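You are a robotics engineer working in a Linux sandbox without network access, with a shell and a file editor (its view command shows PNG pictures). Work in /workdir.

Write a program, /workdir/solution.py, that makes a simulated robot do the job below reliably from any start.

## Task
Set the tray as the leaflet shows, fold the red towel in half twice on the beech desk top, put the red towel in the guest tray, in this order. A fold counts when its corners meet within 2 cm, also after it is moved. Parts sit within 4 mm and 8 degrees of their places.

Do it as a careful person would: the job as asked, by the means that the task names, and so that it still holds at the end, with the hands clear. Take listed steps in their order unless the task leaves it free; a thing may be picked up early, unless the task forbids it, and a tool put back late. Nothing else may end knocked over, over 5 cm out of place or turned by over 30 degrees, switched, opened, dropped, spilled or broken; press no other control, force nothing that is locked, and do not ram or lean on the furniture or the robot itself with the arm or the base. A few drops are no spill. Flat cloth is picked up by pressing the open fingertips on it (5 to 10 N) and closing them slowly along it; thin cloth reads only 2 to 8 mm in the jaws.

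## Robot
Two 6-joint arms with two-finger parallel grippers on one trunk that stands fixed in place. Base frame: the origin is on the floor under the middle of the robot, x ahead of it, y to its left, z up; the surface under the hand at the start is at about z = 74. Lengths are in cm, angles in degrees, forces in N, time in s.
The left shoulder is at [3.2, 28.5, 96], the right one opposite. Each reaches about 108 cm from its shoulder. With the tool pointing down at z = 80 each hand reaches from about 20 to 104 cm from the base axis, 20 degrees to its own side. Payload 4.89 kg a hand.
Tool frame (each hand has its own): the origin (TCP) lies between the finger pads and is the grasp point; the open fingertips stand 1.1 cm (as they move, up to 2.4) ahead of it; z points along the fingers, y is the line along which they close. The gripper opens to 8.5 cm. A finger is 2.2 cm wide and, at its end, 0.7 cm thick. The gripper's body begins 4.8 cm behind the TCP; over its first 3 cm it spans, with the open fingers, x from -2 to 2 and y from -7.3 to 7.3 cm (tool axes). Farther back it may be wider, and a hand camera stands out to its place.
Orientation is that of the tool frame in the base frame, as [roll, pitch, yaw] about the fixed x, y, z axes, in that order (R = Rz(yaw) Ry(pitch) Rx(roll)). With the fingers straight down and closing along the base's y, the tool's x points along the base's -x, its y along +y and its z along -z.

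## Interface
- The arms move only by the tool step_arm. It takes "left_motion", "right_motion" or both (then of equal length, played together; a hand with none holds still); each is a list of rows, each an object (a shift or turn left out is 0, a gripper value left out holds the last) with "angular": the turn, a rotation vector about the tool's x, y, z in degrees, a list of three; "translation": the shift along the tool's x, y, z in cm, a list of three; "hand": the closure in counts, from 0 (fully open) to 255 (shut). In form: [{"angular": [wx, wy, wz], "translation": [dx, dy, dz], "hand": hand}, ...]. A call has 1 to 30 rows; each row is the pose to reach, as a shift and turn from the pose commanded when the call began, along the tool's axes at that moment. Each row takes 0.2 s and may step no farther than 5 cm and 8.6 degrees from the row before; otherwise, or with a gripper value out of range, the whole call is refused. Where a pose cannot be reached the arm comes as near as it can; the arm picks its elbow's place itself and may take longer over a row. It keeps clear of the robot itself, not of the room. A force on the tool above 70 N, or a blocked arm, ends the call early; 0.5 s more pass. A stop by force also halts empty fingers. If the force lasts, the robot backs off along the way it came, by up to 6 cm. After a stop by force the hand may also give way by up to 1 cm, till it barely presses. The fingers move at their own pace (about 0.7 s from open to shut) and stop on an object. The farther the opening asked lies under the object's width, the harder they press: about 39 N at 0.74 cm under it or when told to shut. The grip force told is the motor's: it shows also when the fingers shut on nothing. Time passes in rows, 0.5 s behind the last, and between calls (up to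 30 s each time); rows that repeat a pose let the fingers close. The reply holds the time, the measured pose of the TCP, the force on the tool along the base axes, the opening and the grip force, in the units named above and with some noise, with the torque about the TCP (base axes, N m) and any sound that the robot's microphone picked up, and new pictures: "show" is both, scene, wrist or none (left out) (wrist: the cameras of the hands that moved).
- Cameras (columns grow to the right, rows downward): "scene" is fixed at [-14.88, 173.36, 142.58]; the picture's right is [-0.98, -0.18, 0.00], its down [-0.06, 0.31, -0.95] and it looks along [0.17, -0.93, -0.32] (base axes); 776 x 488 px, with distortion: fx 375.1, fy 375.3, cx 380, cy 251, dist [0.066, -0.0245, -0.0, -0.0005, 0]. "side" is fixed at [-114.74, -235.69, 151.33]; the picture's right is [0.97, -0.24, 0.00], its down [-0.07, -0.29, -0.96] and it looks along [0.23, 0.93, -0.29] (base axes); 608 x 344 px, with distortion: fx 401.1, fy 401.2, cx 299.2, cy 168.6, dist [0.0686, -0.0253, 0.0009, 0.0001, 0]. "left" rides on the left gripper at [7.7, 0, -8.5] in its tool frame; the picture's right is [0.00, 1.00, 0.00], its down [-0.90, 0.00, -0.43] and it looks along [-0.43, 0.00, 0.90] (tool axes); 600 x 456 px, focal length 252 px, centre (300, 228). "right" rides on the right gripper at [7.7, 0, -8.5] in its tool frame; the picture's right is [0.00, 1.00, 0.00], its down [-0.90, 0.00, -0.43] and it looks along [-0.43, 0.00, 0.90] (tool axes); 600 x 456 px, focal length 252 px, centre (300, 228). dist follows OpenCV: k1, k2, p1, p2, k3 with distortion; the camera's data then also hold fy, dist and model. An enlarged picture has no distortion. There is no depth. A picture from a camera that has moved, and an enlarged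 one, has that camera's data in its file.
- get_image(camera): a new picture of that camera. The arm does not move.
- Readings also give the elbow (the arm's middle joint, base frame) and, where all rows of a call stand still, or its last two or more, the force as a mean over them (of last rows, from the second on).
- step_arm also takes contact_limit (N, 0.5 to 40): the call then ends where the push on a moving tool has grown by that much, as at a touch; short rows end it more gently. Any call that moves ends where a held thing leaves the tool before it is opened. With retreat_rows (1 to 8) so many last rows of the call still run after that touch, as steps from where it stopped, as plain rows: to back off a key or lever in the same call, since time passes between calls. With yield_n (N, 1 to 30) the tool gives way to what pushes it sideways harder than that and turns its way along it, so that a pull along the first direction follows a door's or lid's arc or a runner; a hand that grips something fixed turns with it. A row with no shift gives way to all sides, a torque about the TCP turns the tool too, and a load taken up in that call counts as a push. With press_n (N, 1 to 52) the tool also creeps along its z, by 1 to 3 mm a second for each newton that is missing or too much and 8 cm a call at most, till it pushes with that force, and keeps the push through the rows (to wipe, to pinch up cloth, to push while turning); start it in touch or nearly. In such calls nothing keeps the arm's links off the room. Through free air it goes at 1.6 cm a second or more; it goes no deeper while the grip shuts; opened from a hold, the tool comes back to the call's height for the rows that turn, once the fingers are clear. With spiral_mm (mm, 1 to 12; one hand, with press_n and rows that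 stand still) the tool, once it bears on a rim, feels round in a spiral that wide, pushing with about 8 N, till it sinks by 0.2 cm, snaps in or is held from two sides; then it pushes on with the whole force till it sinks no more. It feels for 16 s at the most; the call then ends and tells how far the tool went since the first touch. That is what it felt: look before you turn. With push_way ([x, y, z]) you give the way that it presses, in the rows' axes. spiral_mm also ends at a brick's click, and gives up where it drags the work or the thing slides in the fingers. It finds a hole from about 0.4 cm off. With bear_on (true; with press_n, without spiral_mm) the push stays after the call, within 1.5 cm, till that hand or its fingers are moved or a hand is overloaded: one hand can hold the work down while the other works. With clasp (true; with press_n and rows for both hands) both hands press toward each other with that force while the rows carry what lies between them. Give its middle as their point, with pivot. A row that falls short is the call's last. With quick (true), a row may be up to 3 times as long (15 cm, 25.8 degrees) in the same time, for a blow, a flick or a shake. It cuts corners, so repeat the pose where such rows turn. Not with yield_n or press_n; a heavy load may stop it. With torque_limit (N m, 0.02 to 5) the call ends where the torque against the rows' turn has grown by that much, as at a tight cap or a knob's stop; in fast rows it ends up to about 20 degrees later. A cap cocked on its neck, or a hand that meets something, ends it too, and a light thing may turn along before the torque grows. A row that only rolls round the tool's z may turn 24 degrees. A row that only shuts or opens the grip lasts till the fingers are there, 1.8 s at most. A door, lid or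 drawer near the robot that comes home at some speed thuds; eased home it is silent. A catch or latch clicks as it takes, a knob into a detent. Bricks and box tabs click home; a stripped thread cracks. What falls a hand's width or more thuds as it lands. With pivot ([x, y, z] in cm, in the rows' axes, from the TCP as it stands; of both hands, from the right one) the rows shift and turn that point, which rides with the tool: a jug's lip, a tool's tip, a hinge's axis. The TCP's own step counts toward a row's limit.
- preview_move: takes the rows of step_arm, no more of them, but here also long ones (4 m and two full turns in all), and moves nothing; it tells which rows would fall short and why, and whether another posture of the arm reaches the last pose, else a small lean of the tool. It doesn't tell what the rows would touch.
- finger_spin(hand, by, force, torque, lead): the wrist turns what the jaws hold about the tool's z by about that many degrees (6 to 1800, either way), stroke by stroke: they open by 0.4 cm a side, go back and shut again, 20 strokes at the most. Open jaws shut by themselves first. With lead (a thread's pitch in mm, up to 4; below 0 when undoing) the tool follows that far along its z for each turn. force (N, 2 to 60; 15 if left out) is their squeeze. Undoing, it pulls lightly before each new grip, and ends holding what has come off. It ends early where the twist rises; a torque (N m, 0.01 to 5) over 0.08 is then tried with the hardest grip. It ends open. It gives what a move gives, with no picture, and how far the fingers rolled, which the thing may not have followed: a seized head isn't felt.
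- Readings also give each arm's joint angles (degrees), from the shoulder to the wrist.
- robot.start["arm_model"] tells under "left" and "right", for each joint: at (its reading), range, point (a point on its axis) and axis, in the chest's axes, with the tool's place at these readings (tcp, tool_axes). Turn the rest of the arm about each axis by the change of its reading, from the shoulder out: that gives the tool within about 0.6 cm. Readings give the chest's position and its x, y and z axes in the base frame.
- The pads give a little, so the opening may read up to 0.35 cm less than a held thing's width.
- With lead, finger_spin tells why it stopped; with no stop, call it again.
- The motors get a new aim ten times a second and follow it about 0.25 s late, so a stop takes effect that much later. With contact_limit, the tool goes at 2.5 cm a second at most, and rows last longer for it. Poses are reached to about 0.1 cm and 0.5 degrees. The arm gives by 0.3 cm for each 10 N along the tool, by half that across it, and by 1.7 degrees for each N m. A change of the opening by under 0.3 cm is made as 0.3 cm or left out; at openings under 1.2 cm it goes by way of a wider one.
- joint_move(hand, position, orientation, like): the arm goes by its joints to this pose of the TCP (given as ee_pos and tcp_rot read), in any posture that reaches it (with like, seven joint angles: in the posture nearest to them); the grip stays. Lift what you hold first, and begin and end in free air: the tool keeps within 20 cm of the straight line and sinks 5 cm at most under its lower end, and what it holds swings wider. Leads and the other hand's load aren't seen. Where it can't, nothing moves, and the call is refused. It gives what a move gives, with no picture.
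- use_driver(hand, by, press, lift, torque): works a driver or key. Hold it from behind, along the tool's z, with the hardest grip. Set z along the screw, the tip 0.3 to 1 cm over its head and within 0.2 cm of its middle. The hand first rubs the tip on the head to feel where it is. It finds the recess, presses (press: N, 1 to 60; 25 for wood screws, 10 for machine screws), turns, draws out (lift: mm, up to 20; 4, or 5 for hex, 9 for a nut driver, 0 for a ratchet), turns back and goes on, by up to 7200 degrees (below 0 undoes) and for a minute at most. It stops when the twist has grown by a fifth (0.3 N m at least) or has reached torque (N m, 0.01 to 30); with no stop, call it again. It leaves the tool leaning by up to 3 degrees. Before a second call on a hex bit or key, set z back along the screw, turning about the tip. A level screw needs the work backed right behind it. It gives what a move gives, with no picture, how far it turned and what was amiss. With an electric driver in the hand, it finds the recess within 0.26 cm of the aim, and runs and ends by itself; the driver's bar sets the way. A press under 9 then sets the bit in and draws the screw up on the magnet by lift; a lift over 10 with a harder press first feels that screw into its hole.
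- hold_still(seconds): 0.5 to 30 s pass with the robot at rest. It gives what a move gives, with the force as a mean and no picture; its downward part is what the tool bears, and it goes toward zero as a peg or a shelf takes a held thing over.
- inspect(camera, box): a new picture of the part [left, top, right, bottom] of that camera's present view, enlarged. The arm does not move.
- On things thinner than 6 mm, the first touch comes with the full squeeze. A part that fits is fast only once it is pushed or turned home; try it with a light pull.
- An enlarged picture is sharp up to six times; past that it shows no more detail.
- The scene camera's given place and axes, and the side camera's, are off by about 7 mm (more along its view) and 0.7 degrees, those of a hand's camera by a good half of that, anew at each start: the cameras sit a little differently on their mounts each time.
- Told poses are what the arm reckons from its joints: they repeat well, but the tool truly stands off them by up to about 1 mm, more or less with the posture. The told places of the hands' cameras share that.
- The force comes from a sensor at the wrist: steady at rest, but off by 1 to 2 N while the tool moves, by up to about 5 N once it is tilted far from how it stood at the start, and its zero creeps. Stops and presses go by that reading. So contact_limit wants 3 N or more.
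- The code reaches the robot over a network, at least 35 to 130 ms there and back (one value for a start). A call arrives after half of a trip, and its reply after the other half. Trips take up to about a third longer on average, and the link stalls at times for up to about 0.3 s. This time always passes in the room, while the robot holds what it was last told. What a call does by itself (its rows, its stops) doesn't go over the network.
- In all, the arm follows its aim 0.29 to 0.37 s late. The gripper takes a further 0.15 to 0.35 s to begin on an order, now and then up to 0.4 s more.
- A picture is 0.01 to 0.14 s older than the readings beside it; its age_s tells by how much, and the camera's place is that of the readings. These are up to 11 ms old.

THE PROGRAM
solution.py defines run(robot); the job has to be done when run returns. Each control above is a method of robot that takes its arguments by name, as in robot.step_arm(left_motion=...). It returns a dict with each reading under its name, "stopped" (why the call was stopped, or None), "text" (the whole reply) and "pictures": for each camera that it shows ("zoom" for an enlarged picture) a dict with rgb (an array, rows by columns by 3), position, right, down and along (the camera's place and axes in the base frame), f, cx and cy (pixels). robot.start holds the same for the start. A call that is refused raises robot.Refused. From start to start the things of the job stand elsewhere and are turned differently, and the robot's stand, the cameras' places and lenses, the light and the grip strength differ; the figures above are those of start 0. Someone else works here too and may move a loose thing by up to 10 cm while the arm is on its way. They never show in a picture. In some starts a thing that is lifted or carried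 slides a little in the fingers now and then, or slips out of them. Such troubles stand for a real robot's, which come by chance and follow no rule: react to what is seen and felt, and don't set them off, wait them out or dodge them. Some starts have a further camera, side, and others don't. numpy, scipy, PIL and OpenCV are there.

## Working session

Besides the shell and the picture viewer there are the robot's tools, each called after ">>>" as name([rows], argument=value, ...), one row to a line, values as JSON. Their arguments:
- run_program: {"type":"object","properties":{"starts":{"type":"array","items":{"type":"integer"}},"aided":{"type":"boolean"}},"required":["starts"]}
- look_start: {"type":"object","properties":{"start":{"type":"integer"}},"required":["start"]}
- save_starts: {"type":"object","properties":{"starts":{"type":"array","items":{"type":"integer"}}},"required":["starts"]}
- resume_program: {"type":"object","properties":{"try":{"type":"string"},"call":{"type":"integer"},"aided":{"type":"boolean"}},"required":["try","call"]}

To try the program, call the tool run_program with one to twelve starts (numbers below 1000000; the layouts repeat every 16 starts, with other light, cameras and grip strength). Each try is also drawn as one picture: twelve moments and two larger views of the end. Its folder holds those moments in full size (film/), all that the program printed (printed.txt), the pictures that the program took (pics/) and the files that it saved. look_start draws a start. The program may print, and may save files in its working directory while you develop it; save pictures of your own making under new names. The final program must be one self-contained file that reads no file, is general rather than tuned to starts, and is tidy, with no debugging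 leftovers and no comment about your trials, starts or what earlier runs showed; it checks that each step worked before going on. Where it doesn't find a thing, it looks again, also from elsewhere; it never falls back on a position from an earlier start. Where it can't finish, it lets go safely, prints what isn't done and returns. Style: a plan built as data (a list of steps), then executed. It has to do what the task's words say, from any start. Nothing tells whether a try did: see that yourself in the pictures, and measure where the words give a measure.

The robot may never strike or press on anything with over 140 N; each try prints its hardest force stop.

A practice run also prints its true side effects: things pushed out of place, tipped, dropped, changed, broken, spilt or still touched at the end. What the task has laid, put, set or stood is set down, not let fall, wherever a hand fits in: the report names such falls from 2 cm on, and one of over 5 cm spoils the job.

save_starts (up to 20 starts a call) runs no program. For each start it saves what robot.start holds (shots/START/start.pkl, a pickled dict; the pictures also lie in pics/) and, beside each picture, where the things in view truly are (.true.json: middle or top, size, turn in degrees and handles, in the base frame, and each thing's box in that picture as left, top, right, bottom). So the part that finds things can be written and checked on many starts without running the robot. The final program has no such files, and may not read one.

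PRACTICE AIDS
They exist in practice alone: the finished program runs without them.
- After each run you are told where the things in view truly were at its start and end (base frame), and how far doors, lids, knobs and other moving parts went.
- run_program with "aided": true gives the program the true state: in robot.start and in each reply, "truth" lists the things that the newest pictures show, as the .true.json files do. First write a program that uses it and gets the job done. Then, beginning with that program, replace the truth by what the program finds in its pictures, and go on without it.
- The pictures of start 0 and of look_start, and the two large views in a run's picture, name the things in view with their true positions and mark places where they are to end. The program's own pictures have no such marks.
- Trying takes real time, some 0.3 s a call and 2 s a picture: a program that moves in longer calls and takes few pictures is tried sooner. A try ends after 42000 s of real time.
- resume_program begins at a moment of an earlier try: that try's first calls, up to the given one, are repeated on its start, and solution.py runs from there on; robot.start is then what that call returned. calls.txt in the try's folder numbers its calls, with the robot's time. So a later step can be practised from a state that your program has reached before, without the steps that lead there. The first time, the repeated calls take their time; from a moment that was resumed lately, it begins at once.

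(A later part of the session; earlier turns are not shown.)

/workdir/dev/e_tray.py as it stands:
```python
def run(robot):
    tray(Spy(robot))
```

```bash
cd /workdir && cat src/c_vision.py src/d_bench.py
```

```text
# ---------------------------------------------------------------- pictures

CELL = 0.25
WORK_X = np.arange(50.0, 112.0, CELL)
WORK_Y = np.arange(-66.0, 66.0, CELL)


def plane(xs, ys, z):
    """A level grid of points: its rows run along x, its columns along y."""
    x, y = np.meshgrid(xs, ys, indexing="ij")
    return np.stack([x, y, np.full_like(x, z)], axis=-1)


def sample(image, pixels):
    pixels = np.asarray(pixels, np.float32)
    return cv2.remap(image, pixels[..., 0], pixels[..., 1], cv2.INTER_LINEAR, borderMode=cv2.BORDER_REPLICATE)


def ramp(value, low, high):
    return np.clip((value - low) / (high - low), 0.0, 1.0)


class Camera:
    """What is known of a hand camera: its error on the mount, and the desk's tint as it sees it."""

    def __init__(self):
        self.mount = np.zeros(6)
        self.tint = None


class View:
    """One picture of a hand camera."""

    def __init__(self, picture, camera, opening):
        self.camera, self.opening = camera, opening
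        self.told_eye = np.array(picture["position"], float)
        told = np.array([picture["right"], picture["down"], picture["along"]], float).T
        self.told_axes = Rotation.from_matrix(told).as_matrix()
        self.focal = float(picture["f"])
        self.centre = np.array([picture["cx"], picture["cy"]], float) - 0.5
        self.tone = np.log(cv2.GaussianBlur(picture["rgb"].astype(np.float32), (0, 0), 0.8) + 6.0)
        self.size = np.array(self.tone.shape[1::-1])

    @property
    def eye(self):
        return self.told_eye + self.told_axes @ self.camera.mount[:3]

    @property
    def axes(self):
        return self.told_axes @ Rotation.from_rotvec(self.camera.mount[3:], degrees=True).as_matrix()

    def project(self, points):
        local = (points - self.eye) @ self.axes
        return self.centre + self.focal * local[..., :2] / np.maximum(local[..., 2:], 0.1)

    def sees(self, points):
        """Whether these points lie in the picture and clear of the hand's own fingers."""
        pixels, slit = self.project(points), self.opening / 2
        aside, down = np.moveaxis((pixels - self.centre) / self.focal, -1, 0)
        depth = np.minimum((points - self.eye) @ self.axes[:, 2], 15.0)
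        between = (np.abs(aside) * depth < slit - 0.15) & (down < 0.62)
        beside = (np.abs(aside) > 0.15 * slit + 0.1) & (down < 0.3)
        inside = np.all((pixels > 1) & (pixels < self.size - 2), axis=-1) & (depth > 1.0)
        return inside & ((down < 0.1) | between | beside)

    def chroma(self):
        return np.stack([self.tone[..., 0] - self.tone[..., 1], self.tone[..., 2] - self.tone[..., 1]], axis=-1)

    def learn_tint(self, desk):
        grid = plane(np.arange(62.0, 92.0), np.arange(-25.0, 45.0), desk)
        self.camera.tint = np.median(sample(self.chroma(), self.project(grid))[self.sees(grid)], axis=0)

    def colour(self, name):
        """How much each pixel looks like a material, from 0 to 1, whatever the shadows."""
        red, blue = np.moveaxis(self.chroma() - self.camera.tint, -1, 0)
        if name == "clay":
            return ramp(red, 0.08, 0.22)
        if name == "grey":
            return ramp(blue - red, 0.15, 0.42)
        if name == "gold":
            return ramp(-blue, -0.2, 0.4)
        if name == "wood":
            return (1 - ramp(np.abs(blue - red), 0.15, 0.25)) * (1 - ramp(red + 0.65 * blue, 0.08, 0.16))
        pale = ramp(blue + 0.25 * red, 0.06, 0.16)
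        return pale if name == "pale" else pale * ramp(red + 0.65 * blue, 0.05, 0.15)


# ---------------------------------------------------------------- round things

@dataclass(frozen=True)
class Round:
    """A turned shape.  Heights count from its foot."""

    name: str
    colour: str
    face: tuple          # inner radius, outer radius and height of its face as seen from above
    edges: tuple         # radius and height of each sharp circle
    height: float
    profile: tuple = ()  # radius and height of the circles that make its silhouette
    width: float = 0.0   # where the jaws take it
    tips: float = 0.0    # height of the fingertips there


CUP = Round("clay cup", "clay", (0.0, 2.9, 7.2), ((2.89, 7.2), (2.5, 7.14)), 7.2,
            ((2.0, 0.0), (2.8, 1.95), (2.89, 7.2)), 5.8, 4.0)
STRAINER = Round("tea strainer", "grey", (0.0, 2.9, 4.9), ((2.93, 4.8), (2.18, 4.7)), 4.9,
                 ((2.0, 0.05), (2.93, 4.8)), 5.8, 4.15)
LID = Round("clay lid", "clay", (0.0, 2.9, 1.1), ((2.89, 1.13), (1.0, 2.84)), 3.0, ((2.87, 0.83), (2.89, 1.13)), 2.0, 1.45)
POT = Round("sugar pot", "grey", (0.0, 2.2, 3.8), ((1.93, 4.25),), 5.6,
            ((1.63, 0.0), (2.18, 1.35), (2.22, 3.0), (1.93, 4.25), (0.4, 5.57)), 4.4, 1.9)
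BIG_RING = Round("large ring", "gold", (2.17, 2.97, 0.75), ((2.97, 0.77), (2.17, 0.5)), 0.8)
SMALL_RING = Round("small ring", "gold", (1.75, 2.48, 0.75), ((2.48, 0.77), (1.75, 0.5)), 0.8)
PARTS = (CUP, STRAINER, LID, POT)
RINGS = (BIG_RING, SMALL_RING)
TRAY_FLOOR = 0.5
LEVEL = np.eye(5)[:2]


def spot(shape, views, foot, near=None, within=3.0, taken=()):
    """Where the shape's face stands out best from its surroundings, and how well (0 to 1)."""
    xs, ys = WORK_X, WORK_Y
    if near is not None:
        xs, ys = (c + np.arange(-within - 4.5, within + 4.6, CELL) for c in near[:2])
    inner, outer, height = shape.face
    radius = np.hypot(*np.mgrid[-17:18, -17:18]) * CELL
    face = (radius >= inner) & (radius <= outer - 0.1)
    around = (radius < inner - 0.3) | (radius > outer + 0.3) & (radius < outer + 1.1)
    grid = plane(xs, ys, foot + height)
    total, weight = np.zeros(grid.shape[:2]), np.zeros(grid.shape[:2])
    for view in views:
        seen = view.sees(grid).astype(np.float32)
        value = sample(view.colour(shape.colour), view.project(grid)) * seen
        kernels = [(k / k.sum()).astype(np.float32) for k in (face, around)]
        shares = [cv2.filter2D(seen, -1, k, borderType=cv2.BORDER_CONSTANT) for k in kernels]
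        means = [cv2.filter2D(value, -1, k) / np.maximum(s, 0.05) for k, s in zip(kernels, shares)]
        trust = ramp(shares[0], 0.5, 0.9) * ramp(shares[1], 0.2, 0.6)
        total += trust * (means[0] - means[1])
        weight += trust
    score = total / np.maximum(weight, max(1.0, 0.6 * len(views)))
    if near is not None:
        score[np.linalg.norm(grid[..., :2] - near[:2], axis=-1) > within] = -1.0
    for other in taken:
        score[np.linalg.norm(grid[..., :2] - other[:2], axis=-1) < 4.4] = -1.0
    best = np.unravel_index(np.argmax(score), score.shape)
    return np.append(grid[best][:2], foot), float(score[best])


def spot_all(shapes, views, foot, taken=()):
    """Find look-alike shapes together, each at a place of its own: {shape: (foot, score)}."""
    def in_order(order):
        found = {}
        for shape in order:
            found[shape] = spot(shape, views, foot, taken=[*taken, *(place for place, _ in found.values())])
        return found

    return max(map(in_order, itertools.permutations(shapes)), key=lambda f: sum(score for _, score in f.values()))


def posed(points, state):
    """Points of a shape in the base frame.  Its state is its foot and its tilt, five numbers."""
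    return state[:3] + points @ swing(state[3:]).T


def circles(radii_and_heights, count):
    angle = np.linspace(0.0, 2 * np.pi, count, endpoint=False)
    radial = np.stack([np.cos(angle), np.sin(angle), 0 * angle], axis=-1)
    return np.vstack([radius * radial + height * UP for radius, height in radii_and_heights])


def outline(shape, view, state):
    """Points of the shape that show as edges, with their pixels and the edges' normals there."""
    points = circles(shape.edges, 48)
    if shape.profile:
        skin = circles(shape.profile, 180)
        outermost = np.argmax(view.project(posed(skin, state)) @ circles([(1.0, 0.0)], 64)[:, :2].T, axis=0)
        points = np.vstack([points, skin[outermost]])
    pixels = view.project(posed(points, state))
    along = view.project(posed(points + 0.02 * np.cross(UP, points), state)) - pixels
    normals = np.stack([along[:, 1], -along[:, 0]], axis=-1)
    return points, pixels, normals / np.linalg.norm(normals, axis=1, keepdims=True)


def snap(shape, view, state, changes):
    """Among these changes of the state, the one that lays the outline best on the picture's edges."""
    points, _, normals = outline(shape, view, state)
    placed = posed(points, state)
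    seen = view.sees(placed)
    if seen.sum() < 8:
        return changes[0] * 0.0
    placed, normals = placed[seen], normals[seen]
    turns = np.radians(changes[:, [4, 3, 3]] * [1.0, -1.0, 0.0])
    pixels = view.project(placed + changes[:, None, :3] + np.cross(turns[:, None], placed - state[:3]))
    contrast = np.linalg.norm(sample(view.tone, pixels + normals) - sample(view.tone, pixels - normals), axis=-1)
    cost = 0.02 * np.linalg.norm(changes[:, :3], axis=1) + 0.002 * np.linalg.norm(changes[:, 3:], axis=1)
    return changes[np.argmax(np.sqrt(np.minimum(contrast, 0.6)).mean(axis=1) - cost)]


def trace(shape, view, state):
    """The picture's edges next to the outline (points on the shape, pixels, normals), and its size."""
    points, pixels, normals = outline(shape, view, state)
    reach = np.clip(0.16 * view.focal / np.linalg.norm(state[:3] + shape.height * UP - view.eye), 1.8, 4.0)
    steps = np.linspace(-reach, reach, 17)
    line = pixels[:, None] + steps[None, :, None] * normals[:, None]
    half = 0.7 * normals[:, None]
    contrast = np.linalg.norm(sample(view.tone, line + half) - sample(view.tone, line - half), axis=-1)
    peak = contrast.argmax(axis=1)
    keep = view.sees(posed(points, state)) & (peak > 0) & (peak < len(steps) - 1) & (contrast.max(axis=1) > 0.04)
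    return (points[keep], line[np.arange(len(peak)), peak][keep], normals[keep]), len(points)


def misfit(view, traced, state):
    points, pixels, normals = traced
    return np.sum((view.project(posed(points, state)) - pixels) * normals, axis=1)


def upright(foot):
    return np.append(foot, [0.0, 0.0])


def measure(shape, view, state, reach=0.8, ways=LEVEL):
    """Fit the shape to one picture: its new state, and the share of its outline that agrees.

    It is sought along the given ways of changing the state, and then fitted along these and level.
    """
    ticks = np.linspace(-reach, reach, 2 * int(round(reach / (0.05 * len(ways)))) + 1)
    start, free = state, np.vstack([LEVEL, ways[np.any(ways[:, 2:], axis=1)]])
    state = state + snap(shape, view, state, np.array(list(itertools.product(ticks, repeat=len(ways)))) @ ways)
    for _ in range(3):
        traced, count = trace(shape, view, state)
        if len(traced[0]) < 12:
            return start, 0.0

        def errors(values):
            changed = state + values @ free
            return np.append(misfit(view, traced, changed), (changed - start)[2:] * [2.0, 0.2, 0.2])

        state = state + optimize.least_squares(errors, np.zeros(len(free)), loss="cauchy", f_scale=0.5).x @ free
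    return state, np.sum(np.abs(misfit(view, traced, state)) < 0.9) / count


def calibrate(views, places):
    """Adjust the cameras' mounts and the places of the shapes till all views agree."""
    cameras = list(dict.fromkeys(view.camera for view in views))
    shapes = list(places)
    for reach in (1.2, 0.3):
        sightings = []
        for view, shape in itertools.product(views, shapes):
            state, share = measure(shape, view, upright(places[shape]), reach)
            if share > 0.4:
                sightings.append((view, shape, trace(shape, view, state)[0]))
        start = np.array([places[shape][:2] for shape in shapes])

        def errors(values):
            mounts, shifts = values[:6 * len(cameras)].reshape(-1, 6), values[6 * len(cameras):].reshape(-1, 2)
            for camera, mount in zip(cameras, mounts):
                camera.mount = mount.copy()
            for shape, xy in zip(shapes, start + shifts):
                places[shape] = np.append(xy, places[shape][2])
            fits = [misfit(view, traced, upright(places[shape])) for view, shape, traced in sightings]
            return np.concatenate(fits + [(mounts * [3.0, 3.0, 1.2, 3.0, 3.0, 3.0]).ravel(), 0.1 * shifts.ravel()])

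        values = np.concatenate([camera.mount for camera in cameras] + [0.0 * start.ravel()])
        errors(optimize.least_squares(errors, values, loss="soft_l1", f_scale=0.7).x)


# ---------------------------------------------------------------- the work place

class Bench:
    """The robot at the desk, with all that it has found out about the place."""

    def __init__(self, robot):
        self.robot = robot
        self.arms = Arms(robot)
        self.cameras = {hand: Camera() for hand in HANDS}
        self.desk = DESK_GUESS
        self.places = {}
        self.seated = []
        self.wood = None
        self.front = None

    def shown(self, hand):
        """The picture that came with the last move."""
        return View(self.arms.reply["pictures"][hand], self.cameras[hand], self.arms.opening(hand))

    def look(self, hand):
        picture = self.robot.get_image(camera=hand)["pictures"][hand]
        return View(picture, self.cameras[hand], self.arms.opening(hand))

    def go(self, hand, *poses, **options):
        if self.arms.move({hand: list(poses)}, **options):
            raise Trouble(f"the {hand} hand was stopped: {self.arms.halt}")

    def go_both(self, paths, **options):
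        if self.arms.move(paths, **options):
            raise Trouble(f"the hands were stopped: {self.arms.halt}")

    def raised(self, hand, height):
        pose = self.arms.pose(hand)
        pose[2] = max(pose[2], self.desk + height)
        return self.within_reach(hand, pose)

    def within_reach(self, hand, pose, spare=1.5):
        """The pose, drawn in toward the shoulder as far as the arm needs."""
        inward = unit(self.arms.links[hand]["shoulder"][:2] - pose[:2])
        while self.arms.spare_reach(hand, pose) < spare:
            pose = shifted(pose, 0.5 * inward)
        return pose

    def view_from(self, hand, xy, height, yaw=0.0):
        pose = self.within_reach(hand, pose_at(xy, self.desk + height, yaw))
        self.go(hand, self.raised(hand, min(height, 16.0)), pose, opening=OPEN, show="wrist")
        return self.shown(hand)

    def overview(self):
        """Both hands look down on the whole desk."""
        paths = {hand: [self.raised(hand, 16.0), pose_at((77.0, 23.0 * SIDE[hand]), self.desk + 42.0)] for hand in HANDS}
        self.go_both(paths, opening=OPEN, show="wrist")
        views = [self.shown(hand) for hand in HANDS]
        for view in views:
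            view.learn_tint(self.desk)
        self.wood = bare_wood(views, self.desk)
        return views

    def parked(self, hand):
        return pose_at((62.0, 42.0 * SIDE[hand]), self.desk + 28.0)

    def clearance(self):
        """For each cell of the work area, how far it is to the end of the bare desk top."""
        return ndimage.distance_transform_edt(np.pad(self.wood, 1))[1:-1, 1:-1] * CELL


def bare_wood(views, desk):
    """The cells of the work area where some view shows bare desk top."""
    grid = plane(WORK_X, WORK_Y, desk)
    wood = np.zeros(grid.shape[:2], bool)
    for view in views:
        wood |= view.sees(grid) & (sample(view.colour("wood"), view.project(grid)) > 0.5)
    return ndimage.binary_opening(wood, iterations=3)


def front_edge(views, desk):
    """The x at which the desk top begins."""
    wood = bare_wood(views, desk)[:, np.abs(WORK_Y) < 20.0]
    return float(np.median(WORK_X[np.argmax(wood, axis=0)])) + 2 * CELL


def find_things(views, desk):
    found = {}
    for shapes, foot in (((CUP, LID), desk), ((STRAINER, POT), desk), (RINGS, desk + TRAY_FLOOR)):
        found.update(spot_all(shapes, views, foot, taken=[place for place, _ in found.values()]))
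    return {shape: place for shape, (place, score) in found.items() if score > 0.3}


def feel_desk(bench):
    """Touch a bare spot of the desk with the open fingertips."""
    arms, grid = bench.arms, plane(WORK_X, WORK_Y, 0.0)
    room = np.minimum(bench.clearance(), 8.0)
    for place in bench.places.values():
        room = np.minimum(room, np.linalg.norm(grid[..., :2] - place[:2], axis=-1) - 3.0)
    room -= 0.1 * np.linalg.norm(grid[..., :2] - (70.0, -12.0), axis=-1)
    xy = grid[np.unravel_index(np.argmax(room), room.shape)][:2]
    bench.go("right", *(tip_pose(xy, bench.desk + height, OPEN) for height in (10.0, 2.0)))
    if arms.move({"right": [tip_pose(xy, bench.desk - 2.0, OPEN)]}, step=0.25, contact_limit=4.0):
        arms.rest(["right"])
        give = 0.03 * max(arms.reply["right_force"][2], 0.0)
        bench.desk = arms.measured("right")[2] - tip_length(OPEN) + 0.3 * give
    bench.go("right", bench.raised("right", 14.0))


def survey(bench):
    """Find the parts and the rings from several sides, and calibrate the hand cameras on them."""
    views = bench.overview()
    for xy in ((70.0, -38.0), (80.0, -8.0), (62.0, -20.0), None):
        bench.places = find_things(views, bench.desk)
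        missing = [shape.name for shape in PARTS + RINGS if shape not in bench.places]
        if not missing:
            break
        if xy is None:
            raise Trouble("not found: " + ", ".join(missing))
        views.append(bench.view_from("right", xy, 34.0))
    feel_desk(bench)
    parts, rings = (np.mean([bench.places[shape][:2] for shape in group], axis=0) for group in (PARTS, RINGS))
    views += [bench.view_from("right", parts, height, yaw) for height, yaw in ((19.0, 70.0), (21.0, -70.0))]
    ring_view = bench.view_from("right", rings + (-4.0, 2.0), 16.0, -10.0)
    bench.go("right", bench.parked("right"))
    views += [bench.view_from("left", parts + (-3.0, 7.0), height, yaw) for height, yaw in ((19.0, -90.0), (21.0, 40.0))]
    bench.go("left", bench.parked("left"))
    bench.places.update(find_things(views, bench.desk))
    for ring, (place, score) in spot_all(RINGS, [ring_view], bench.desk + TRAY_FLOOR).items():
        if score > 0.3:
            bench.places[ring] = place
    calibrate(views + [ring_view], bench.places)
    bench.front = front_edge(views[:2], bench.desk)
```

```bash
cd /workdir && cat src/e_tray.py src/f_cloth.py
```

```text
# ---------------------------------------------------------------- setting the tray

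@dataclass(frozen=True)
class Seat:
    """One step of the leaflet: a part, what it goes into, and how high it then stands in that."""

    part: Round
    base: Round
    rise: float
    yaw: float = 0.0


@dataclass
class Hold:
    """How a part sits in the right hand: its foot in the tool frame, and the pitch that stands it upright."""

    foot: np.ndarray
    pitch: float

    def pose(self, xy, z, yaw):
        pose = pose_at(xy, z, yaw, self.pitch * heading(yaw))
        pose[:3] -= axes_of(pose) @ self.foot
        return pose

    def state(self, pose):
        return np.append(pose[:3] + axes_of(pose) @ self.foot, pose[4:] - self.pitch * heading(pose[3]))


OVER_PARTS = CUP.height + 1.6
BESIDE_SEAT = np.array([-1.5, 7.5, 0.0])


def grasp_pose(part, foot, yaw, pitch):
    return tip_pose(foot, foot[2] + part.tips, part.width, yaw, pitch * heading(yaw))


def choose_grasp(bench, seat):
    """A yaw that keeps the fingers clear of the other parts, and the least pitch that reaches both ends."""
    part, foot = seat.part, bench.places[seat.part]
    target = bench.places[seat.base] + seat.rise * UP

    def room(yaw):
        jaws, least = across(heading(yaw)), 2.0
        for other in PARTS:
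            offset, top = bench.places[other][:2] - foot[:2], bench.places[other][2] + other.height - foot[2]
            for half_span, half_width, low in ((part.width / 2 + 2.5, 1.2, part.tips - 0.5), (6.3, 2.0, part.tips + 3.0)):
                if other is not part and top > low:
                    nearest = jaws * np.clip(offset @ jaws, -half_span, half_span)
                    least = min(least, gap(offset, nearest) - half_width - other.face[1])
        return least - 0.004 * abs(yaw - seat.yaw)

    for pitch in (0.0, 5.0, 10.0, 15.0, 20.0, 25.0):
        def reaches(place, yaw, lift):
            return bench.arms.spare_reach("right", shifted(grasp_pose(part, place, yaw, pitch), z=lift)) > 1.5

        yaws = [yaw for yaw in np.arange(-90.0, 91.0, 10.0) if reaches(foot, yaw, OVER_PARTS - part.tips)]
        roomy = yaws and room(max(yaws, key=room)) > 0.3 - pitch / 25
        if roomy and reaches(target, seat.yaw, 7.0) and reaches(target + BESIDE_SEAT, 0.0, 7.0):
            return max(yaws, key=room), pitch
    raise Trouble(f"the {part.name} or its place is out of reach")


def sight(bench, shape, view, within):
    """The shape's foot as a close view shows it, at most so far from where it was; None if it is not there."""
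    was = bench.places[shape]
    others = [place for other, place in bench.places.items() if other.colour == shape.colour and gap(place, was) > 4.0]
    guess, score = spot(shape, [view], was[2], near=was, within=within, taken=others)
    fits = [measure(shape, view, upright(foot), 0.7) for foot in ([was, guess] if score > 0.2 else [was])]
    state, share = max(fits, key=lambda fit: fit[1])
    note('   sight', shape.name, state[:3].round(2), 'was', was.round(2), 'share %.2f score %.2f' % (share, score))
    return state[:3] if share > 0.38 else None


def find_again(bench, part):
    """Look over the desk and the tray, from more than one side, for a part that is not where it was."""
    others = [bench.places[other] for other in PARTS if other is not part and other.colour == part.colour]
    views = []
    for xy, yaw in (((78.0, -25.0), 0.0), ((74.0, -4.0), 20.0), ((70.0, -45.0), -20.0)):
        views.append(bench.view_from("right", xy, 32.0, yaw))
        foot, score = spot(part, views, bench.desk, taken=others)
        share = max(measure(part, view, upright(foot), 0.8)[1] for view in views)
        note('   find_again', part.name, foot.round(2), 'share %.2f score %.2f' % (share, score))
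        if score > 0.3 and share > 0.45:
            bench.places[part] = foot
            return
    raise Trouble(f"the {part.name} is not to be found")


def check_hold(bench, part):
    if abs(bench.arms.opening("right") - part.width) > 0.6:
        raise Trouble(f"the {part.name} is not in the jaws")


def pick(bench, seat):
    """Take the part, and return how it is held."""
    arms, part = bench.arms, seat.part
    for _ in range(4):
        aim, (yaw, pitch) = bench.places[part], choose_grasp(bench, seat)
        above = shifted(grasp_pose(part, aim, yaw, pitch), z=OVER_PARTS - part.tips)
        transit = shifted(above, z=max(0.0, min(arms.pose("right")[2], bench.desk + 16.0) - above[2]))
        bench.go("right", bench.within_reach("right", transit), above, opening=OPEN, show="wrist")
        foot = sight(bench, part, bench.shown("right"), 11.0)
        if foot is None:
            raise Trouble(f"the {part.name} is not where it was")
        bench.places[part] = foot
        if gap(foot, aim) < 1.0:
            break
    above = shifted(above, foot - aim)
    bench.go("right", above, opening=min(part.width + 3.0, OPEN))
    if arms.move({"right": [grasp_pose(part, foot, yaw, pitch)]}, contact_limit=6.0, show="wrist"):
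        raise Trouble(f"the fingers met something on the way down to the {part.name}")
    state, share = measure(part, bench.shown("right"), upright(foot), 0.6)
    note('   between', (state[:3] - foot).round(2), 'share %.2f' % share)
    if share < 0.25:
        raise Trouble(f"the {part.name} is not between the fingers")
    if gap(state, foot) > 0.25:
        foot = bench.places[part] = state[:3]
        bench.go("right", grasp_pose(part, foot, yaw, pitch))
    arms.grip(["right"], part.width + 0.5, part.width - 0.8)
    check_hold(bench, part)
    pose = arms.measured("right")
    return Hold(axes_of(pose).T @ (foot - pose[:3]) * [1.0, 0.0, 1.0], pitch)


def carry_height(bench, part, start, end):
    """The lowest height of the part's foot that clears the tray's rim and all parts near the way."""
    height, way = bench.desk + 3.2, end[:2] - start[:2]
    for other in PARTS:
        place = bench.places[other]
        nearest = start[:2] + way * np.clip((place[:2] - start[:2]) @ way / max(way @ way, 1e-6), 0.0, 1.0)
        distance = gap(place, nearest)
        if other is not part and distance < 10.5:
            height = max(height, place[2] + other.height + 1.3 - (0.0 if distance < 7.0 else part.tips))
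    return height


def has_slid(bench, part, hold):
    """See in the newest picture whether the part has slid or swung in the fingers; if so, update the hold."""
    check_hold(bench, part)
    pose, view = bench.arms.measured("right"), bench.shown("right")
    ahead, expected = heading(pose[3]), hold.state(pose)
    ways = np.array([[*ahead, 0.0, 0.0, 0.0], [0.0, 0.0, 1.0, 0.0, 0.0], [*(0.26 * part.tips * ahead), 0.0, *(15.0 * ahead)]])
    state, share = measure(part, view, expected, 0.2)
    loose, loose_share = measure(part, view, expected, 1.2, ways)
    note('   held', part.name, (state - expected).round(2), '%.2f' % share, (loose - expected).round(2), '%.2f' % loose_share)
    if loose_share > 1.3 * share + 0.05:
        state, share = loose, loose_share
    if share < 0.25 or np.linalg.norm((state - expected) * [1.0, 1.0, 0.6, 0.06, 0.06]) < 0.25:
        return False
    hold.foot = axes_of(pose).T @ (state[:3] - pose[:3]) * [1.0, 0.0, 1.0]
    hold.pitch = float((pose[4:] - state[3:]) @ ahead)
    return True


def sight_base(bench, seat, hold, height):
    """Hold the part beside its seat and see where that is.  The tray's other things move with it."""
    for lift in (0.0, 6.0, 12.0):
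        was = bench.places[seat.base]
        pose = bench.within_reach("right", hold.pose(was + BESIDE_SEAT, height + lift, 0.0), 0.5)
        bench.go("right", pose, step=3.0, show="wrist")
        has_slid(bench, seat.part, hold)
        foot = sight(bench, seat.base, bench.shown("right"), 2.0 + lift)
        if foot is not None:
            for shape in RINGS + tuple(bench.seated):
                bench.places[shape] = bench.places[shape] + (foot - was)
            return
    raise Trouble(f"the {seat.base.name} is not where it was")


def place(bench, seat, hold):
    """Carry the held part over and let it down into its seat."""
    arms, part, start = bench.arms, seat.part, bench.places[seat.part]
    rim = bench.places[seat.base][2] + seat.base.height
    height = carry_height(bench, part, start, bench.places[seat.base] + BESIDE_SEAT)
    bench.go("right", shifted(arms.pose("right"), z=height - start[2]), step=3.0)
    height = max(height, rim + 1.5)
    for attempt in range(3):
        sight_base(bench, seat, hold, height)
        target = bench.places[seat.base] + seat.rise * UP
        bench.go("right", *(hold.pose(target, z, seat.yaw) for z in (height, rim + 0.9)), step=2.5, show="wrist")
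        if has_slid(bench, part, hold):
            bench.go("right", hold.pose(target, rim + 0.9, seat.yaw), step=2.5)
        seated = hold.pose(target, target[2], seat.yaw)
        if not (target[2] + 1.0 < rim and arms.move({"right": [shifted(seated, z=0.8)]}, contact_limit=4.0)):
            arms.move({"right": [shifted(seated, z=-0.8)]}, step=0.25, contact_limit=3.5)
        check_hold(bench, part)
        note('   seat error', (arms.pose("right") - seated).round(2))
        if arms.pose("right")[2] < seated[2] + 0.3:
            break
        if attempt == 2:
            arms.rest(["right"], press_n=6.0, spiral_mm=4.0)
        else:
            bench.go("right", hold.pose(target, height, seat.yaw), step=2.5)
    bench.places[part] = hold.state(arms.pose("right"))[:3]
    release(bench, part)


def release(bench, part):
    bench.arms.grip(["right"], part.width + 0.4, part.width + 1.8)
    bench.go("right", shifted(bench.arms.pose("right"), z=part.height - part.tips + 2.5), step=2.5, show="wrist")


def put_back(bench, part, hold, foot):
    """Stand a held part on the desk again where it came from."""
    yaw, high = bench.arms.pose("right")[3], bench.desk + 12.0
    bench.go("right", bench.raised("right", 12.0 + hold.foot[2]), *(hold.pose(foot, z, yaw) for z in (high, foot[2] + 2.0)), step=3.0)
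    bench.arms.move({"right": [hold.pose(foot, foot[2] - 1.0, yaw)]}, step=0.25, contact_limit=4.0)
    bench.places[part] = foot
    release(bench, part)


def is_seated(bench, seat, view):
    target = upright(bench.places[seat.base] + seat.rise * UP)
    state, share = measure(seat.part, view, target, 0.5)
    loose, loose_share = measure(seat.part, view, state, 0.2, np.diag([1.0, 1.0, 1.0, 10.0, 10.0])[2:])
    note('   seated?', seat.part.name, (state - target).round(2), '%.2f' % share, (loose - target).round(2), '%.2f' % loose_share)
    if share > 0.3:
        bench.places[seat.part] = state[:3]
    return share > 0.4 and gap(state, target) < 0.35 and np.linalg.norm(loose[3:]) < 6.0


def set_part(bench, seat):
    """Seat one part, and see that it sits."""
    part = seat.part
    for _ in range(5):
        hold = None
        try:
            hold = pick(bench, seat)
            source = bench.places[part]
            place(bench, seat, hold)
            if is_seated(bench, seat, bench.shown("right")):
                bench.seated.append(part)
                return
        except Trouble as trouble:
            print("once more:", trouble)
            if hold and abs(bench.arms.opening("right") - part.width) < 0.6:
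                put_back(bench, part, hold, source)
            else:
                bench.go("right", bench.raised("right", 17.0), opening=OPEN)
                find_again(bench, part)
    raise Trouble(f"the {part.name} could not be seated")


# ---------------------------------------------------------------- seeing the towel

TOWEL_LONG, TOWEL_SHORT = 38.8, 27.3
GRID = plane(WORK_X, WORK_Y, 0.0)[..., :2]


def disc(radius):
    ticks = np.arange(-round(radius / CELL), round(radius / CELL) + 1) * CELL
    return np.hypot(*np.meshgrid(ticks, ticks)) <= radius + 0.05


def within(xy, radius):
    return np.linalg.norm(GRID - xy[:2], axis=-1) < radius


@dataclass
class Corner:
    """A point of the silhouette that juts out, the way into the cloth from it, and its angle."""

    tip: np.ndarray
    inward: np.ndarray
    angle: float


@dataclass
class Box:
    """The rectangle that the silhouette fills best."""

    centre: np.ndarray
    axes: np.ndarray  # the directions of its long and its short side
    size: np.ndarray
    misfit: float     # how far the silhouette's farthest part stands out of it


class Cloth:
    """The towel's silhouette and check pattern on the work area, as one view shows them."""

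    def __init__(self, bench, view, height=0.3):
        grid = plane(WORK_X, WORK_Y, bench.desk + height)
        pixels, rings = view.project(grid), np.mean([bench.places[ring][:2] for ring in RINGS], axis=0)
        crockery = (GRID[..., 0] > rings[0] - 4.5) & (GRID[..., 1] < rings[1] + 11.0)
        self.view, self.seen = view, view.sees(grid)
        red = ndimage.binary_opening(self.seen & ~crockery & (sample(view.colour("towel"), pixels) > 0.5), disc(0.4))
        bright = sample(view.tone[..., 0], pixels)
        pale = (sample(view.colour("pale"), pixels) > 0.5) & (bright > np.sum(bright[red]) / max(red.sum(), 1) - 0.5)
        cloth = red | pale & self.seen & ndimage.binary_dilation(red, disc(1.0))
        patches, _ = ndimage.label(ndimage.binary_fill_holes(ndimage.binary_closing(cloth, disc(0.75))))
        self.mask = patches == 1 + np.argmax(np.bincount(patches.ravel(), minlength=2)[1:])
        self.points = GRID[self.mask]
        self.share = len(self.points) * CELL ** 2 / (TOWEL_LONG * TOWEL_SHORT)
        self.pattern = sample(view.chroma()[..., 0], pixels)

    def is_whole(self):
        return self.share > 0.08 and self.seen[ndimage.binary_dilation(self.mask, iterations=2)].all()

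    def corner_at(self, tip, radius=5.0):
        near = self.mask & within(tip, radius)
        return Corner(tip, unit(GRID[near].mean(axis=0) - tip), 360.0 * near.sum() / disc(radius).sum())

    def corners(self, radius=3.5):
        kernel = disc(radius).astype(np.float32)
        cover = cv2.filter2D(self.mask.astype(np.float32), -1, kernel / kernel.sum())
        cover[~self.mask] = 1.0
        tips = (cover == ndimage.minimum_filter(cover, size=int(6.0 / CELL))) & (cover < 0.42)
        return [self.corner_at(tip) for tip in GRID[tips]]

    def weave(self, xy, radius):
        """The direction of the uppermost stripes around a point, up to a quarter turn, and how evenly they run (0 to 1)."""
        slope = ndimage.sobel(self.pattern, 0) + 1j * ndimage.sobel(self.pattern, 1)
        slope = slope[ndimage.binary_erosion(self.mask, iterations=2) & within(xy, radius)]
        power = np.abs(slope) ** 2 + 1e-6
        mean = np.sum(slope ** 4 / power) / (power.sum() + 1e-6)
        return np.angle(mean, deg=True) / 4, abs(mean)

    def span(self, along, aside, low, high):
        """Where the cloth begins and ends along a direction, over a band of places across it."""
        position, offset = self.points @ along, self.points @ aside
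        lines = [position[np.abs(offset - middle) < 0.3] for middle in np.arange(low, high, 0.5)]
        ends = [(line.min(), line.max()) for line in lines if len(line)]
        if not ends:
            raise Trouble("the towel is out of shape")
        return np.median(ends, axis=0)

    def box(self):
        angle, _ = self.weave(self.points.mean(axis=0), 25.0)
        axes = np.array(sorted((heading(angle), heading(angle + 90.0)), key=lambda axis: -np.std(self.points @ axis)))
        spans = np.array([self.span(along, aside, *np.percentile(self.points @ aside, (10, 90)))
                          for along, aside in (axes, axes[::-1])])
        centre, size = spans.mean(axis=1) @ axes, spans[:, 1] - spans[:, 0]
        return Box(centre, axes, size, float(np.max(np.abs((self.points - centre) @ axes.T) - size / 2)))

    def stripes_along(self, start, end):
        """How plainly unbroken stripes run beside this line, as they do beside an edge that lies uppermost."""
        along = unit(end - start)
        inward = across(along) * np.sign((self.points.mean(axis=0) - start) @ across(along))
        way, depth = (GRID - start) @ along, (GRID - start) @ inward
        band = ndimage.binary_erosion(self.mask, iterations=2) & (way > 2.0) & (way < gap(start, end) - 9.0) & (np.abs(depth - 3.5) < 3.5)
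        if band.sum() * CELL ** 2 < 60.0:
            return 0.0
        values = (self.pattern[band] - self.pattern[band].mean()) / self.pattern[band].std()
        return max(abs(np.mean(values * np.exp(2j * np.pi * (depth + slope * way)[band] / period)))
                   for period in np.arange(3.6, 4.9, 0.2) for slope in np.linspace(-0.08, 0.08, 9))

    def neatness(self, corner):
        return self.weave(corner.tip + 3.5 * corner.inward, 3.5)[1]

    def free_edge(self):
        """The left and the right corner of a long edge that lies uppermost across the desk, or None."""
        choices = []
        for first, second in itertools.permutations(self.corners(), 2):
            length = gap(first.tip, second.tip)
            if 32.0 < length < 42.0 and abs(first.tip[1] - second.tip[1]) > 0.6 * length and self.neatness(first) > 0.38:
                stripes = self.stripes_along(first.tip, second.tip)
                score = stripes + 0.5 * (self.neatness(first) + self.neatness(second)) - 0.015 * abs(length - TOWEL_LONG)
                if stripes > 0.27:
                    choices.append((score - 0.004 * max(second.angle - 100.0, 0.0), first, second))
        if choices:
            return sorted(max(choices, key=lambda choice: choice[0])[1:], key=lambda corner: -corner.tip[1])
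```

```bash
cd /workdir && cat build.py dev/debug.py dev/common.py dev/e_all.py dev/util.py dev/rep.sh dev/sheet.py dev/mock.py; nproc; free -g
```

```text
"""usage: build.py [experiment file]: joins src/*.py (plus dev/debug.py and the experiment) into solution.py"""
import sys,glob
code=''.join(open(f).read() for f in sorted(glob.glob('/workdir/src/*.py')))
open('/workdir/dev/lib.py','w').write(code)
if len(sys.argv)>1:
    code+='\n\n'+open('/workdir/dev/debug.py').read()+'\n\n'+open('/workdir/dev/common.py').read()+'\n\n'+open(sys.argv[1]).read()
compile(code,'solution.py','exec')
open('/workdir/solution.py','w').write(code)
import time, pickle, os
def truth(r):
    t=r.get('truth') or []
    if isinstance(t,dict): t=t.get('things',t)
    return {(x['name']+('_top' if 'top' in x else '')):x for x in t}
class Spy:
    """Logs every call to log.txt and keeps every reply that has pictures."""
    def __init__(s,robot):
        s.robot=robot; s.start=robot.start; s.Refused=robot.Refused; s.n=0; s.t0=time.time(); s.f=open('log.txt','a'); s.truth=truth(robot.start)
        Spy.me=s
    def note(s,*a):
        print(*a,file=s.f,flush=True)
    def __getattr__(s,name):
        def call(**k):
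            r=getattr(s.robot,name)(**k); s.n+=1
            line='#%d %.0fs %s'%(s.n,time.time()-s.t0,name)
            if 't' in r: line+=' t=%.1f'%r['t']
            for h in HANDS:
                if h+'_motion' in k and h+'_ee_pos' in r:
                    line+=' | %s%d %s %s F%s o%.2f'%(h[0],len(k[h+'_motion']),r[h+'_ee_pos'],r[h+'_tcp_rot'],r[h+'_force'],r[h+'_opening'])
            line+=' '+' '.join('%s=%s'%(a,b) for a,b in k.items() if 'motion' not in a)
            if r.get('stopped'): line+=' STOP '+r['stopped'][:70]
            extra=[l for l in r['text'].split('\n') if not l.startswith(('t:','left_','right_','chest','left joints','right joints','stopped')) and ' times; ' not in l and l.strip()]
            if extra: line+=' TEXT '+' / '.join(extra)[:300]
            s.note(line)
            if r.get('pictures'):
                pickle.dump(r,open('reply_%03d.pkl'%s.n,'wb'))
                T=truth(r); s.truth.update(T)
                t=T.get('red towel')
                if t and (t['own_corners']!=getattr(s,'was',None)):
                    s.was=t['own_corners']; s.note('      towel',t['own_corners'],t['lies_open'],t['top_z'])
            return r
        return call
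def note(*a): Spy.me.note(*a)
def dump(bench):
    pickle.dump(dict(desk=bench.desk,places={s.name:p for s,p in bench.places.items()},cams={h:(c.mount,c.tint) for h,c in bench.cameras.items()},wood=bench.wood,front=bench.front),open('state.pkl','wb'))
def resume(robot,d):
    bench=Bench.__new__(Bench); st=pickle.load(open(d+'/state.pkl','rb'))
    if 'arm_model' not in robot.start:
        s0=pickle.load(open('/workdir/shots/0/start.pkl','rb')); robot.start=dict(s0,**robot.start)
    bench.__init__(robot); bench.desk=st['desk']; bench.wood=st['wood']
    bench.front=st.get('front',57.3)
    for h,(m,t) in st['cams'].items(): bench.cameras[h].mount=m; bench.cameras[h].tint=t
    bench.places={s:st['places'][s.name] for s in PARTS+RINGS}; bench.seated=list(PARTS); dump(bench)
    return bench
def corners(): return np.array(Spy.me.truth['red towel']['own_corners'])
SEATS = (Seat(CUP, BIG_RING, 0.0), Seat(STRAINER, CUP, 3.2), Seat(LID, STRAINER, 4.3), Seat(POT, SMALL_RING, 0.0, -45.0))
START=int(os.getcwd().split('start')[-1]); NEAR_LEAN=18.0
DEPTH,WIDE,BITE,LIFT={48:(2.3,7.0,4.5,4.5),49:(3.0,7.0,4.5,8.0),50:(2.3,8.0,3.5,6.0),51:(3.0,8.0,4.5,4.5),54:(2.3,7.5,4.5,8.0),63:(2.6,7.5,3.5,6.0)}.get(START,(2.3,7.5,4.5,6.0))
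def snapshot(bench,hand,cloth):
    if cloth.share<0.02: return
    v=cloth.view; px=v.project(np.column_stack([cloth.points,np.full(len(cloth.points),bench.desk)])); lo,hi=px.min(0)-20,px.max(0)+20
    c=(lo+hi)/2; h=max((hi-lo)[0]/2,(hi-lo)[1]/2*600/456); h=np.array([h,h*456/600]); c=np.clip(c,h,v.size-h)
    try: bench.robot.inspect(camera=hand,box=[int(x) for x in (*(c-h),*(c+h))])
    except Exception as e: note('zoom',e)
    if 'red towel' in Spy.me.truth:
        C=corners(); d=np.linalg.norm(C[:,None]-C[None],axis=-1); note('   TRUTH',C.tolist(),'pairs %.1f %.1f / %.1f %.1f all %.2f'%(d[0,1],d[2,3],d[0,3],d[1,2],d.max()))
def run(robot):
    robot=Spy(robot); bench=Bench(robot); survey(bench); dump(bench); note('front',bench.front,DEPTH,WIDE,BITE,LIFT)
    for seat in SEATS: set_part(bench,seat)
    dump(bench); note('TRAY DONE')
    bench.go('right',bench.raised('right',17))
    try:
        note('STEP spread'); cloth=spread_towel(bench)
        for f in (fold_once,fold_twice,stow_towel):
            note('STEP',f.__name__); cloth=f(bench,cloth)
    except Trouble as t: note('FAILED',t); print('FAILED',t)
import sys; sys.path[:0]=['/workdir/dev','/workdir']
from lib import *
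import glob,pickle,time,os,re
from mont import mont
np.set_printoptions(precision=2,suppress=True,linewidth=200)
def truth(r): return {(x['name']+('_top' if 'top' in x else '')):x for x in (r.get('truth') or [])}
def state(d):
    st=pickle.load(open(d+'/state.pkl','rb')); cams={}
    for h,(m,t) in st['cams'].items():
        cams[h]=Camera(); cams[h].mount=m; cams[h].tint=t
    return st,cams
def reply(d,n): return pickle.load(open(d+'/reply_%03d.pkl'%n,'rb'))
def view(d,n,h='right',cams=None,key=None):
    r=reply(d,n); cams=cams or state(d)[1]; p=r['pictures'][key or h]
    v=View(p,cams[h],r.get(h+'_opening',8.5)); v.bgr=p['rgb'][:,:,::-1].copy(); v.reply=r; return v
def dots(im,px,col=(0,255,0),k=1,r=1):
    for p in np.reshape(px,(-1,2)): cv2.circle(im,tuple(((p+.5)*k).astype(int).tolist()),r,col,-1)
def lastn(d,key):
    return [int(f[-7:-4]) for f in sorted(glob.glob(d+'/reply_*.pkl')) if key in pickle.load(open(f,'rb'))['pictures']]
def rect(v,x0=55,x1=98,y0=-22,y1=32,k=16,z=74.2,tr=None):
    g=plane(np.arange(x1,x0,-1/k),np.arange(y1,y0,-1/k),z); im=sample(v.bgr,v.project(g))
    for x in range(60,x1,5): cv2.putText(im,str(x),(0,int((x1-x)*k)+4),0,0.35,(255,255,255),1)
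    for y in range(-50,y1,5): cv2.putText(im,'|%d'%y,(int((y1-y)*k)-1,im.shape[0]-3),0,0.35,(255,255,255),1)
    t=truth(v.reply).get('red towel')
    if t:
        for i,c in enumerate(t['own_corners']):
            p=(int((y1-c[1])*k),int((x1-c[0])*k)); cv2.circle(im,p,3,(0,255,0),-1); cv2.putText(im,str(i+1),(p[0]+4,p[1]-4-8*(i%2)),0,0.4,(0,255,0),1)
    return im
import lib
lib.note=print; lib.snapshot=lambda *a:0
class B:
    def __init__(s,d):
        st,s.cameras=state(d); s.desk=st['desk']; s.wood=st['wood']; s.front=float(np.median(WORK_X[np.argmax(s.wood[:, np.abs(WORK_Y) < 20.0], axis=0)])); s.places={x:st['places'][x.name] for x in PARTS+RINGS}
def mark(im,p,x1=98,y1=32,k=16,col=(255,255,0),d=None):
    q=lambda p:(int((y1-p[1])*k),int((x1-p[0])*k)); cv2.circle(im,q(p),4,col,1)
    if d is not None: cv2.line(im,q(p),q(p[:2]+3*d),col,1)
for d in /workdir/runs/$1_start*; do echo "== $d"; sed -n '/TRAY DONE/,$p' $d/log.txt | grep -vE "^#|      towel|      corners|      pair" | sed 's/^ *//' | cut -c1-${2:-170} | tr '\n' '|' | sed 's/|STEP/\nSTEP/g'; echo; grep STOP $d/log.txt | grep -v contact_limit | cut -c1-250; done
"""sheet.py RUN k cols [first last]: rectified zooms with truth corners, one row per start"""
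from util import *
rows=[]; k=float(sys.argv[2]); a,b=(int(x) for x in sys.argv[3:5]) if len(sys.argv)>3 else (0,99)
for d in sorted(glob.glob(f'/workdir/runs/{sys.argv[1]}_start*'),key=lambda d:int(d.split('start')[-1])):
    log=open(d+'/log.txt').read(); row=[]; F=state(d)[0].get('front',57.3); last=None
    for n,h in re.findall(r'^#(\d+) .*inspect.* camera=(\w+)',log,re.M):
        v=view(d,int(n),h,key='zoom'); t=truth(v.reply).get('red towel')
        if t and t['own_corners']==last: continue
        last=t and t['own_corners']; c=v.eye+v.axes[:,2]*0; ray=v.axes@np.append((v.size/2-v.centre)/v.focal,1); c=v.eye+ray*(74-v.eye[2])/ray[2]
        im=rect(v,int(F-3),int(F+35),int(c[1]-26),int(c[1]+26),k=k); row.append((im,d.split('start')[-1]+' #'+n))
    if row: rows.append(row[a:b])
n=max(map(len,rows)); blank=(np.zeros((5,5,3),np.uint8),''); cells=[(r+[blank]*n)[i] for r in rows for i in range(n)]
mont([c[0] for c in cells],'/workdir/view/a.png',n,1.0,[c[1] for c in cells])
"""kinematic mock: flat synthetic pictures, checks rows and reach"""
import sys,os,pickle,numpy as np,cv2
from scipy.spatial.transform import Rotation as R
FRONT=float(sys.argv[1]); TY=float(sys.argv[2])
os.makedirs('/tmp/m_start%s'%sys.argv[3],exist_ok=True); os.chdir('/tmp/m_start%s'%sys.argv[3]); open('log.txt','w')
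sys.path.insert(0,'/workdir'); import solution as S
K=8; xs=np.arange(30,130,1/K); ys=np.arange(-90,90,1/K); X,Y=np.meshgrid(xs,ys,indexing='ij')
def draw(polys):
    im=np.zeros(X.shape+(3,),np.uint8); im[:]=(190,140,85); im[X<FRONT]=(90,88,85); im[(abs(X-FRONT-22.3)<18.5)&(abs(Y-TY)<10.5)]=(45,45,45)
    for P,ang in polys:
        m=np.zeros(X.shape,np.uint8); cv2.fillPoly(m,[np.int32([((p[1]+90)*K,(p[0]-30)*K) for p in P])],1)
        c,s=np.cos(np.radians(ang)),np.sin(np.radians(ang)); w=((X*c+Y*s)%4.4<1)|((Y*c-X*s)%4.4<1)
        im[(m>0)&~w]=(150,40,32); im[(m>0)&w]=(175,125,105)
    return im
def box(c,a,b): return [(c[0]+i*a/2,c[1]+j*b/2) for i,j in((1,1),(1,-1),(-1,-1),(-1,1))]
F=FRONT; Yc=max(TY+35.5,3)
STAGES=[[([(F+32,36),(F+14,42),(F+8,18),(F+18,14)],20)],
 [([(F+17,Yc+27),(F+8,Yc+2),(F+16,Yc-16),(F+26,Yc+4)],30)],
 [([(F+8,Yc+23.7),(F+8,Yc-23.7),(F+30.3,Yc-8)],-35+90),([(F+8,Yc+23.7),(F+8,Yc-23.7),(F+30.3,Yc+8)],55-0)],
 [(box((F+17,Yc),27.3,38.8),0)],[(box((F+15.5,Yc),27.3,38.8),0)],[(box((F+17,Yc),19.4,27.3),0)],[(box((F+16.7,max(TY+22,-14)+4),19.4,13.6),0)],[(box((F+16.7,TY),19.4,13.6),0)]]
STAGES[2][0]=(STAGES[2][0][0],-35); STAGES[2][1]=(STAGES[2][1][0],35)
IM=[draw(s) for s in STAGES]
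class Robot:
    Refused=ValueError
    def __init__(s):
        s.start=pickle.load(open('/workdir/shots/0/start.pkl','rb')); s.t=0; s.stage=0
        s.p={h:np.array(s.start[h+'_ee_pos'],float) for h in S.HANDS}; s.R={h:R.from_euler('xyz',s.start[h+'_tcp_rot'],degrees=True).as_matrix() for h in S.HANDS}; s.o=dict.fromkeys(S.HANDS,8.5); s.worst={}
    def pic(s,h):
        A=s.R[h]; eye=s.p[h]+A@[7.7,0,-8.5]; ax=[A@np.array(v) for v in([0,1,0],[-.903,0,-.43],[-.43,0,.903])]
        u,v=np.meshgrid((np.arange(600)-299.5)/252,(np.arange(456)-227.5)/252); d=u[...,None]*ax[0]+v[...,None]*ax[1]+ax[2]
        P=eye+d*((74-eye[2])/np.minimum(d[...,2:],-.01))
        return dict(rgb=cv2.remap(IM[s.stage],np.float32((P[...,1]+90)*K),np.float32((P[...,0]-30)*K),1,borderMode=cv2.BORDER_REPLICATE),position=eye,right=ax[0],down=ax[1],along=ax[2],f=252,cx=300,cy=228)
    def reply(s,hs=()):
        r=dict(t=round(s.t,1),stopped=None,text='',pictures={h:s.pic(h) for h in hs})
        for h in S.HANDS: r.update({h+'_ee_pos':s.p[h].round(2).tolist(),h+'_tcp_rot':R.from_matrix(s.R[h]).as_euler('xyz',degrees=True).round(1).tolist(),h+'_force':[0,0,0],h+'_opening':max(s.o[h],.3),h+'_grasp_force':0})
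        return r
    def inspect(s,**k): return s.reply()
    def get_image(s,camera): return s.reply([camera])
    def step_arm(s,show=None,**k):
        hs=[h for h in S.HANDS if h+'_motion' in k]; adv=False
        for h in hs:
            rows=k[h+'_motion']; assert 1<=len(rows)<=30; p0,R0=s.p[h],s.R[h]; was=s.o[h]
            for r in rows:
                p=p0+R0@r['translation']; A=R0@R.from_rotvec(r['angular'],degrees=True).as_matrix()
                assert np.linalg.norm(p-s.p[h])<5 and np.degrees(R.from_matrix(s.R[h].T@A).magnitude())<8.6,(p-s.p[h])
                s.p[h],s.R[h]=p,A
                if 'hand' in r: s.o[h]=8.5*(1-r['hand']/255)
                lean=S.unit(A[:2,2])*np.degrees(np.arccos(min(1,-A[2,2]))); yaw=S.bearing((S.swing(lean).T@A@S.TOOL_DOWN)[:,0])
                sp=s.arms.spare_reach(h,S.pose_at(p,p[2],yaw,lean))
                if sp<0.4 or abs(yaw)>140: print('  !!',h,p.round(1),round(yaw),lean.round(),round(sp,1),'stage',s.stage)
            if 'press_n' in k: s.p[h][2]=74+S.tip_length(s.o[h])
            adv|=was<.5 and s.o[h]>2
        if adv or (s.stage==0 and hs==['right'] and s.o['left']<.5): s.stage+=1
        s.t+=.2*len(rows)+.7
        return s.reply(hs if show else ())
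rob=Robot(); spy=S.Spy(rob); b=S.Bench(spy); rob.arms=b.arms; b.overview(); b.front=FRONT
b.places={x:np.array([FRONT+34.8,TY+(-4.5 if x not in(S.POT,S.SMALL_RING) else 4.9),74.5]) for x in S.PARTS+S.RINGS}
c=S.spread_towel(b)
for f in (S.fold_once,S.fold_twice,S.stow_towel): S.note('STEP',f.__name__); c=f(b,c)
print('ok',rob.t)
2
               total        used        free      shared  buff/cache   available
Mem:               3           0           3           0           0           3
Swap:              0           0           0
```

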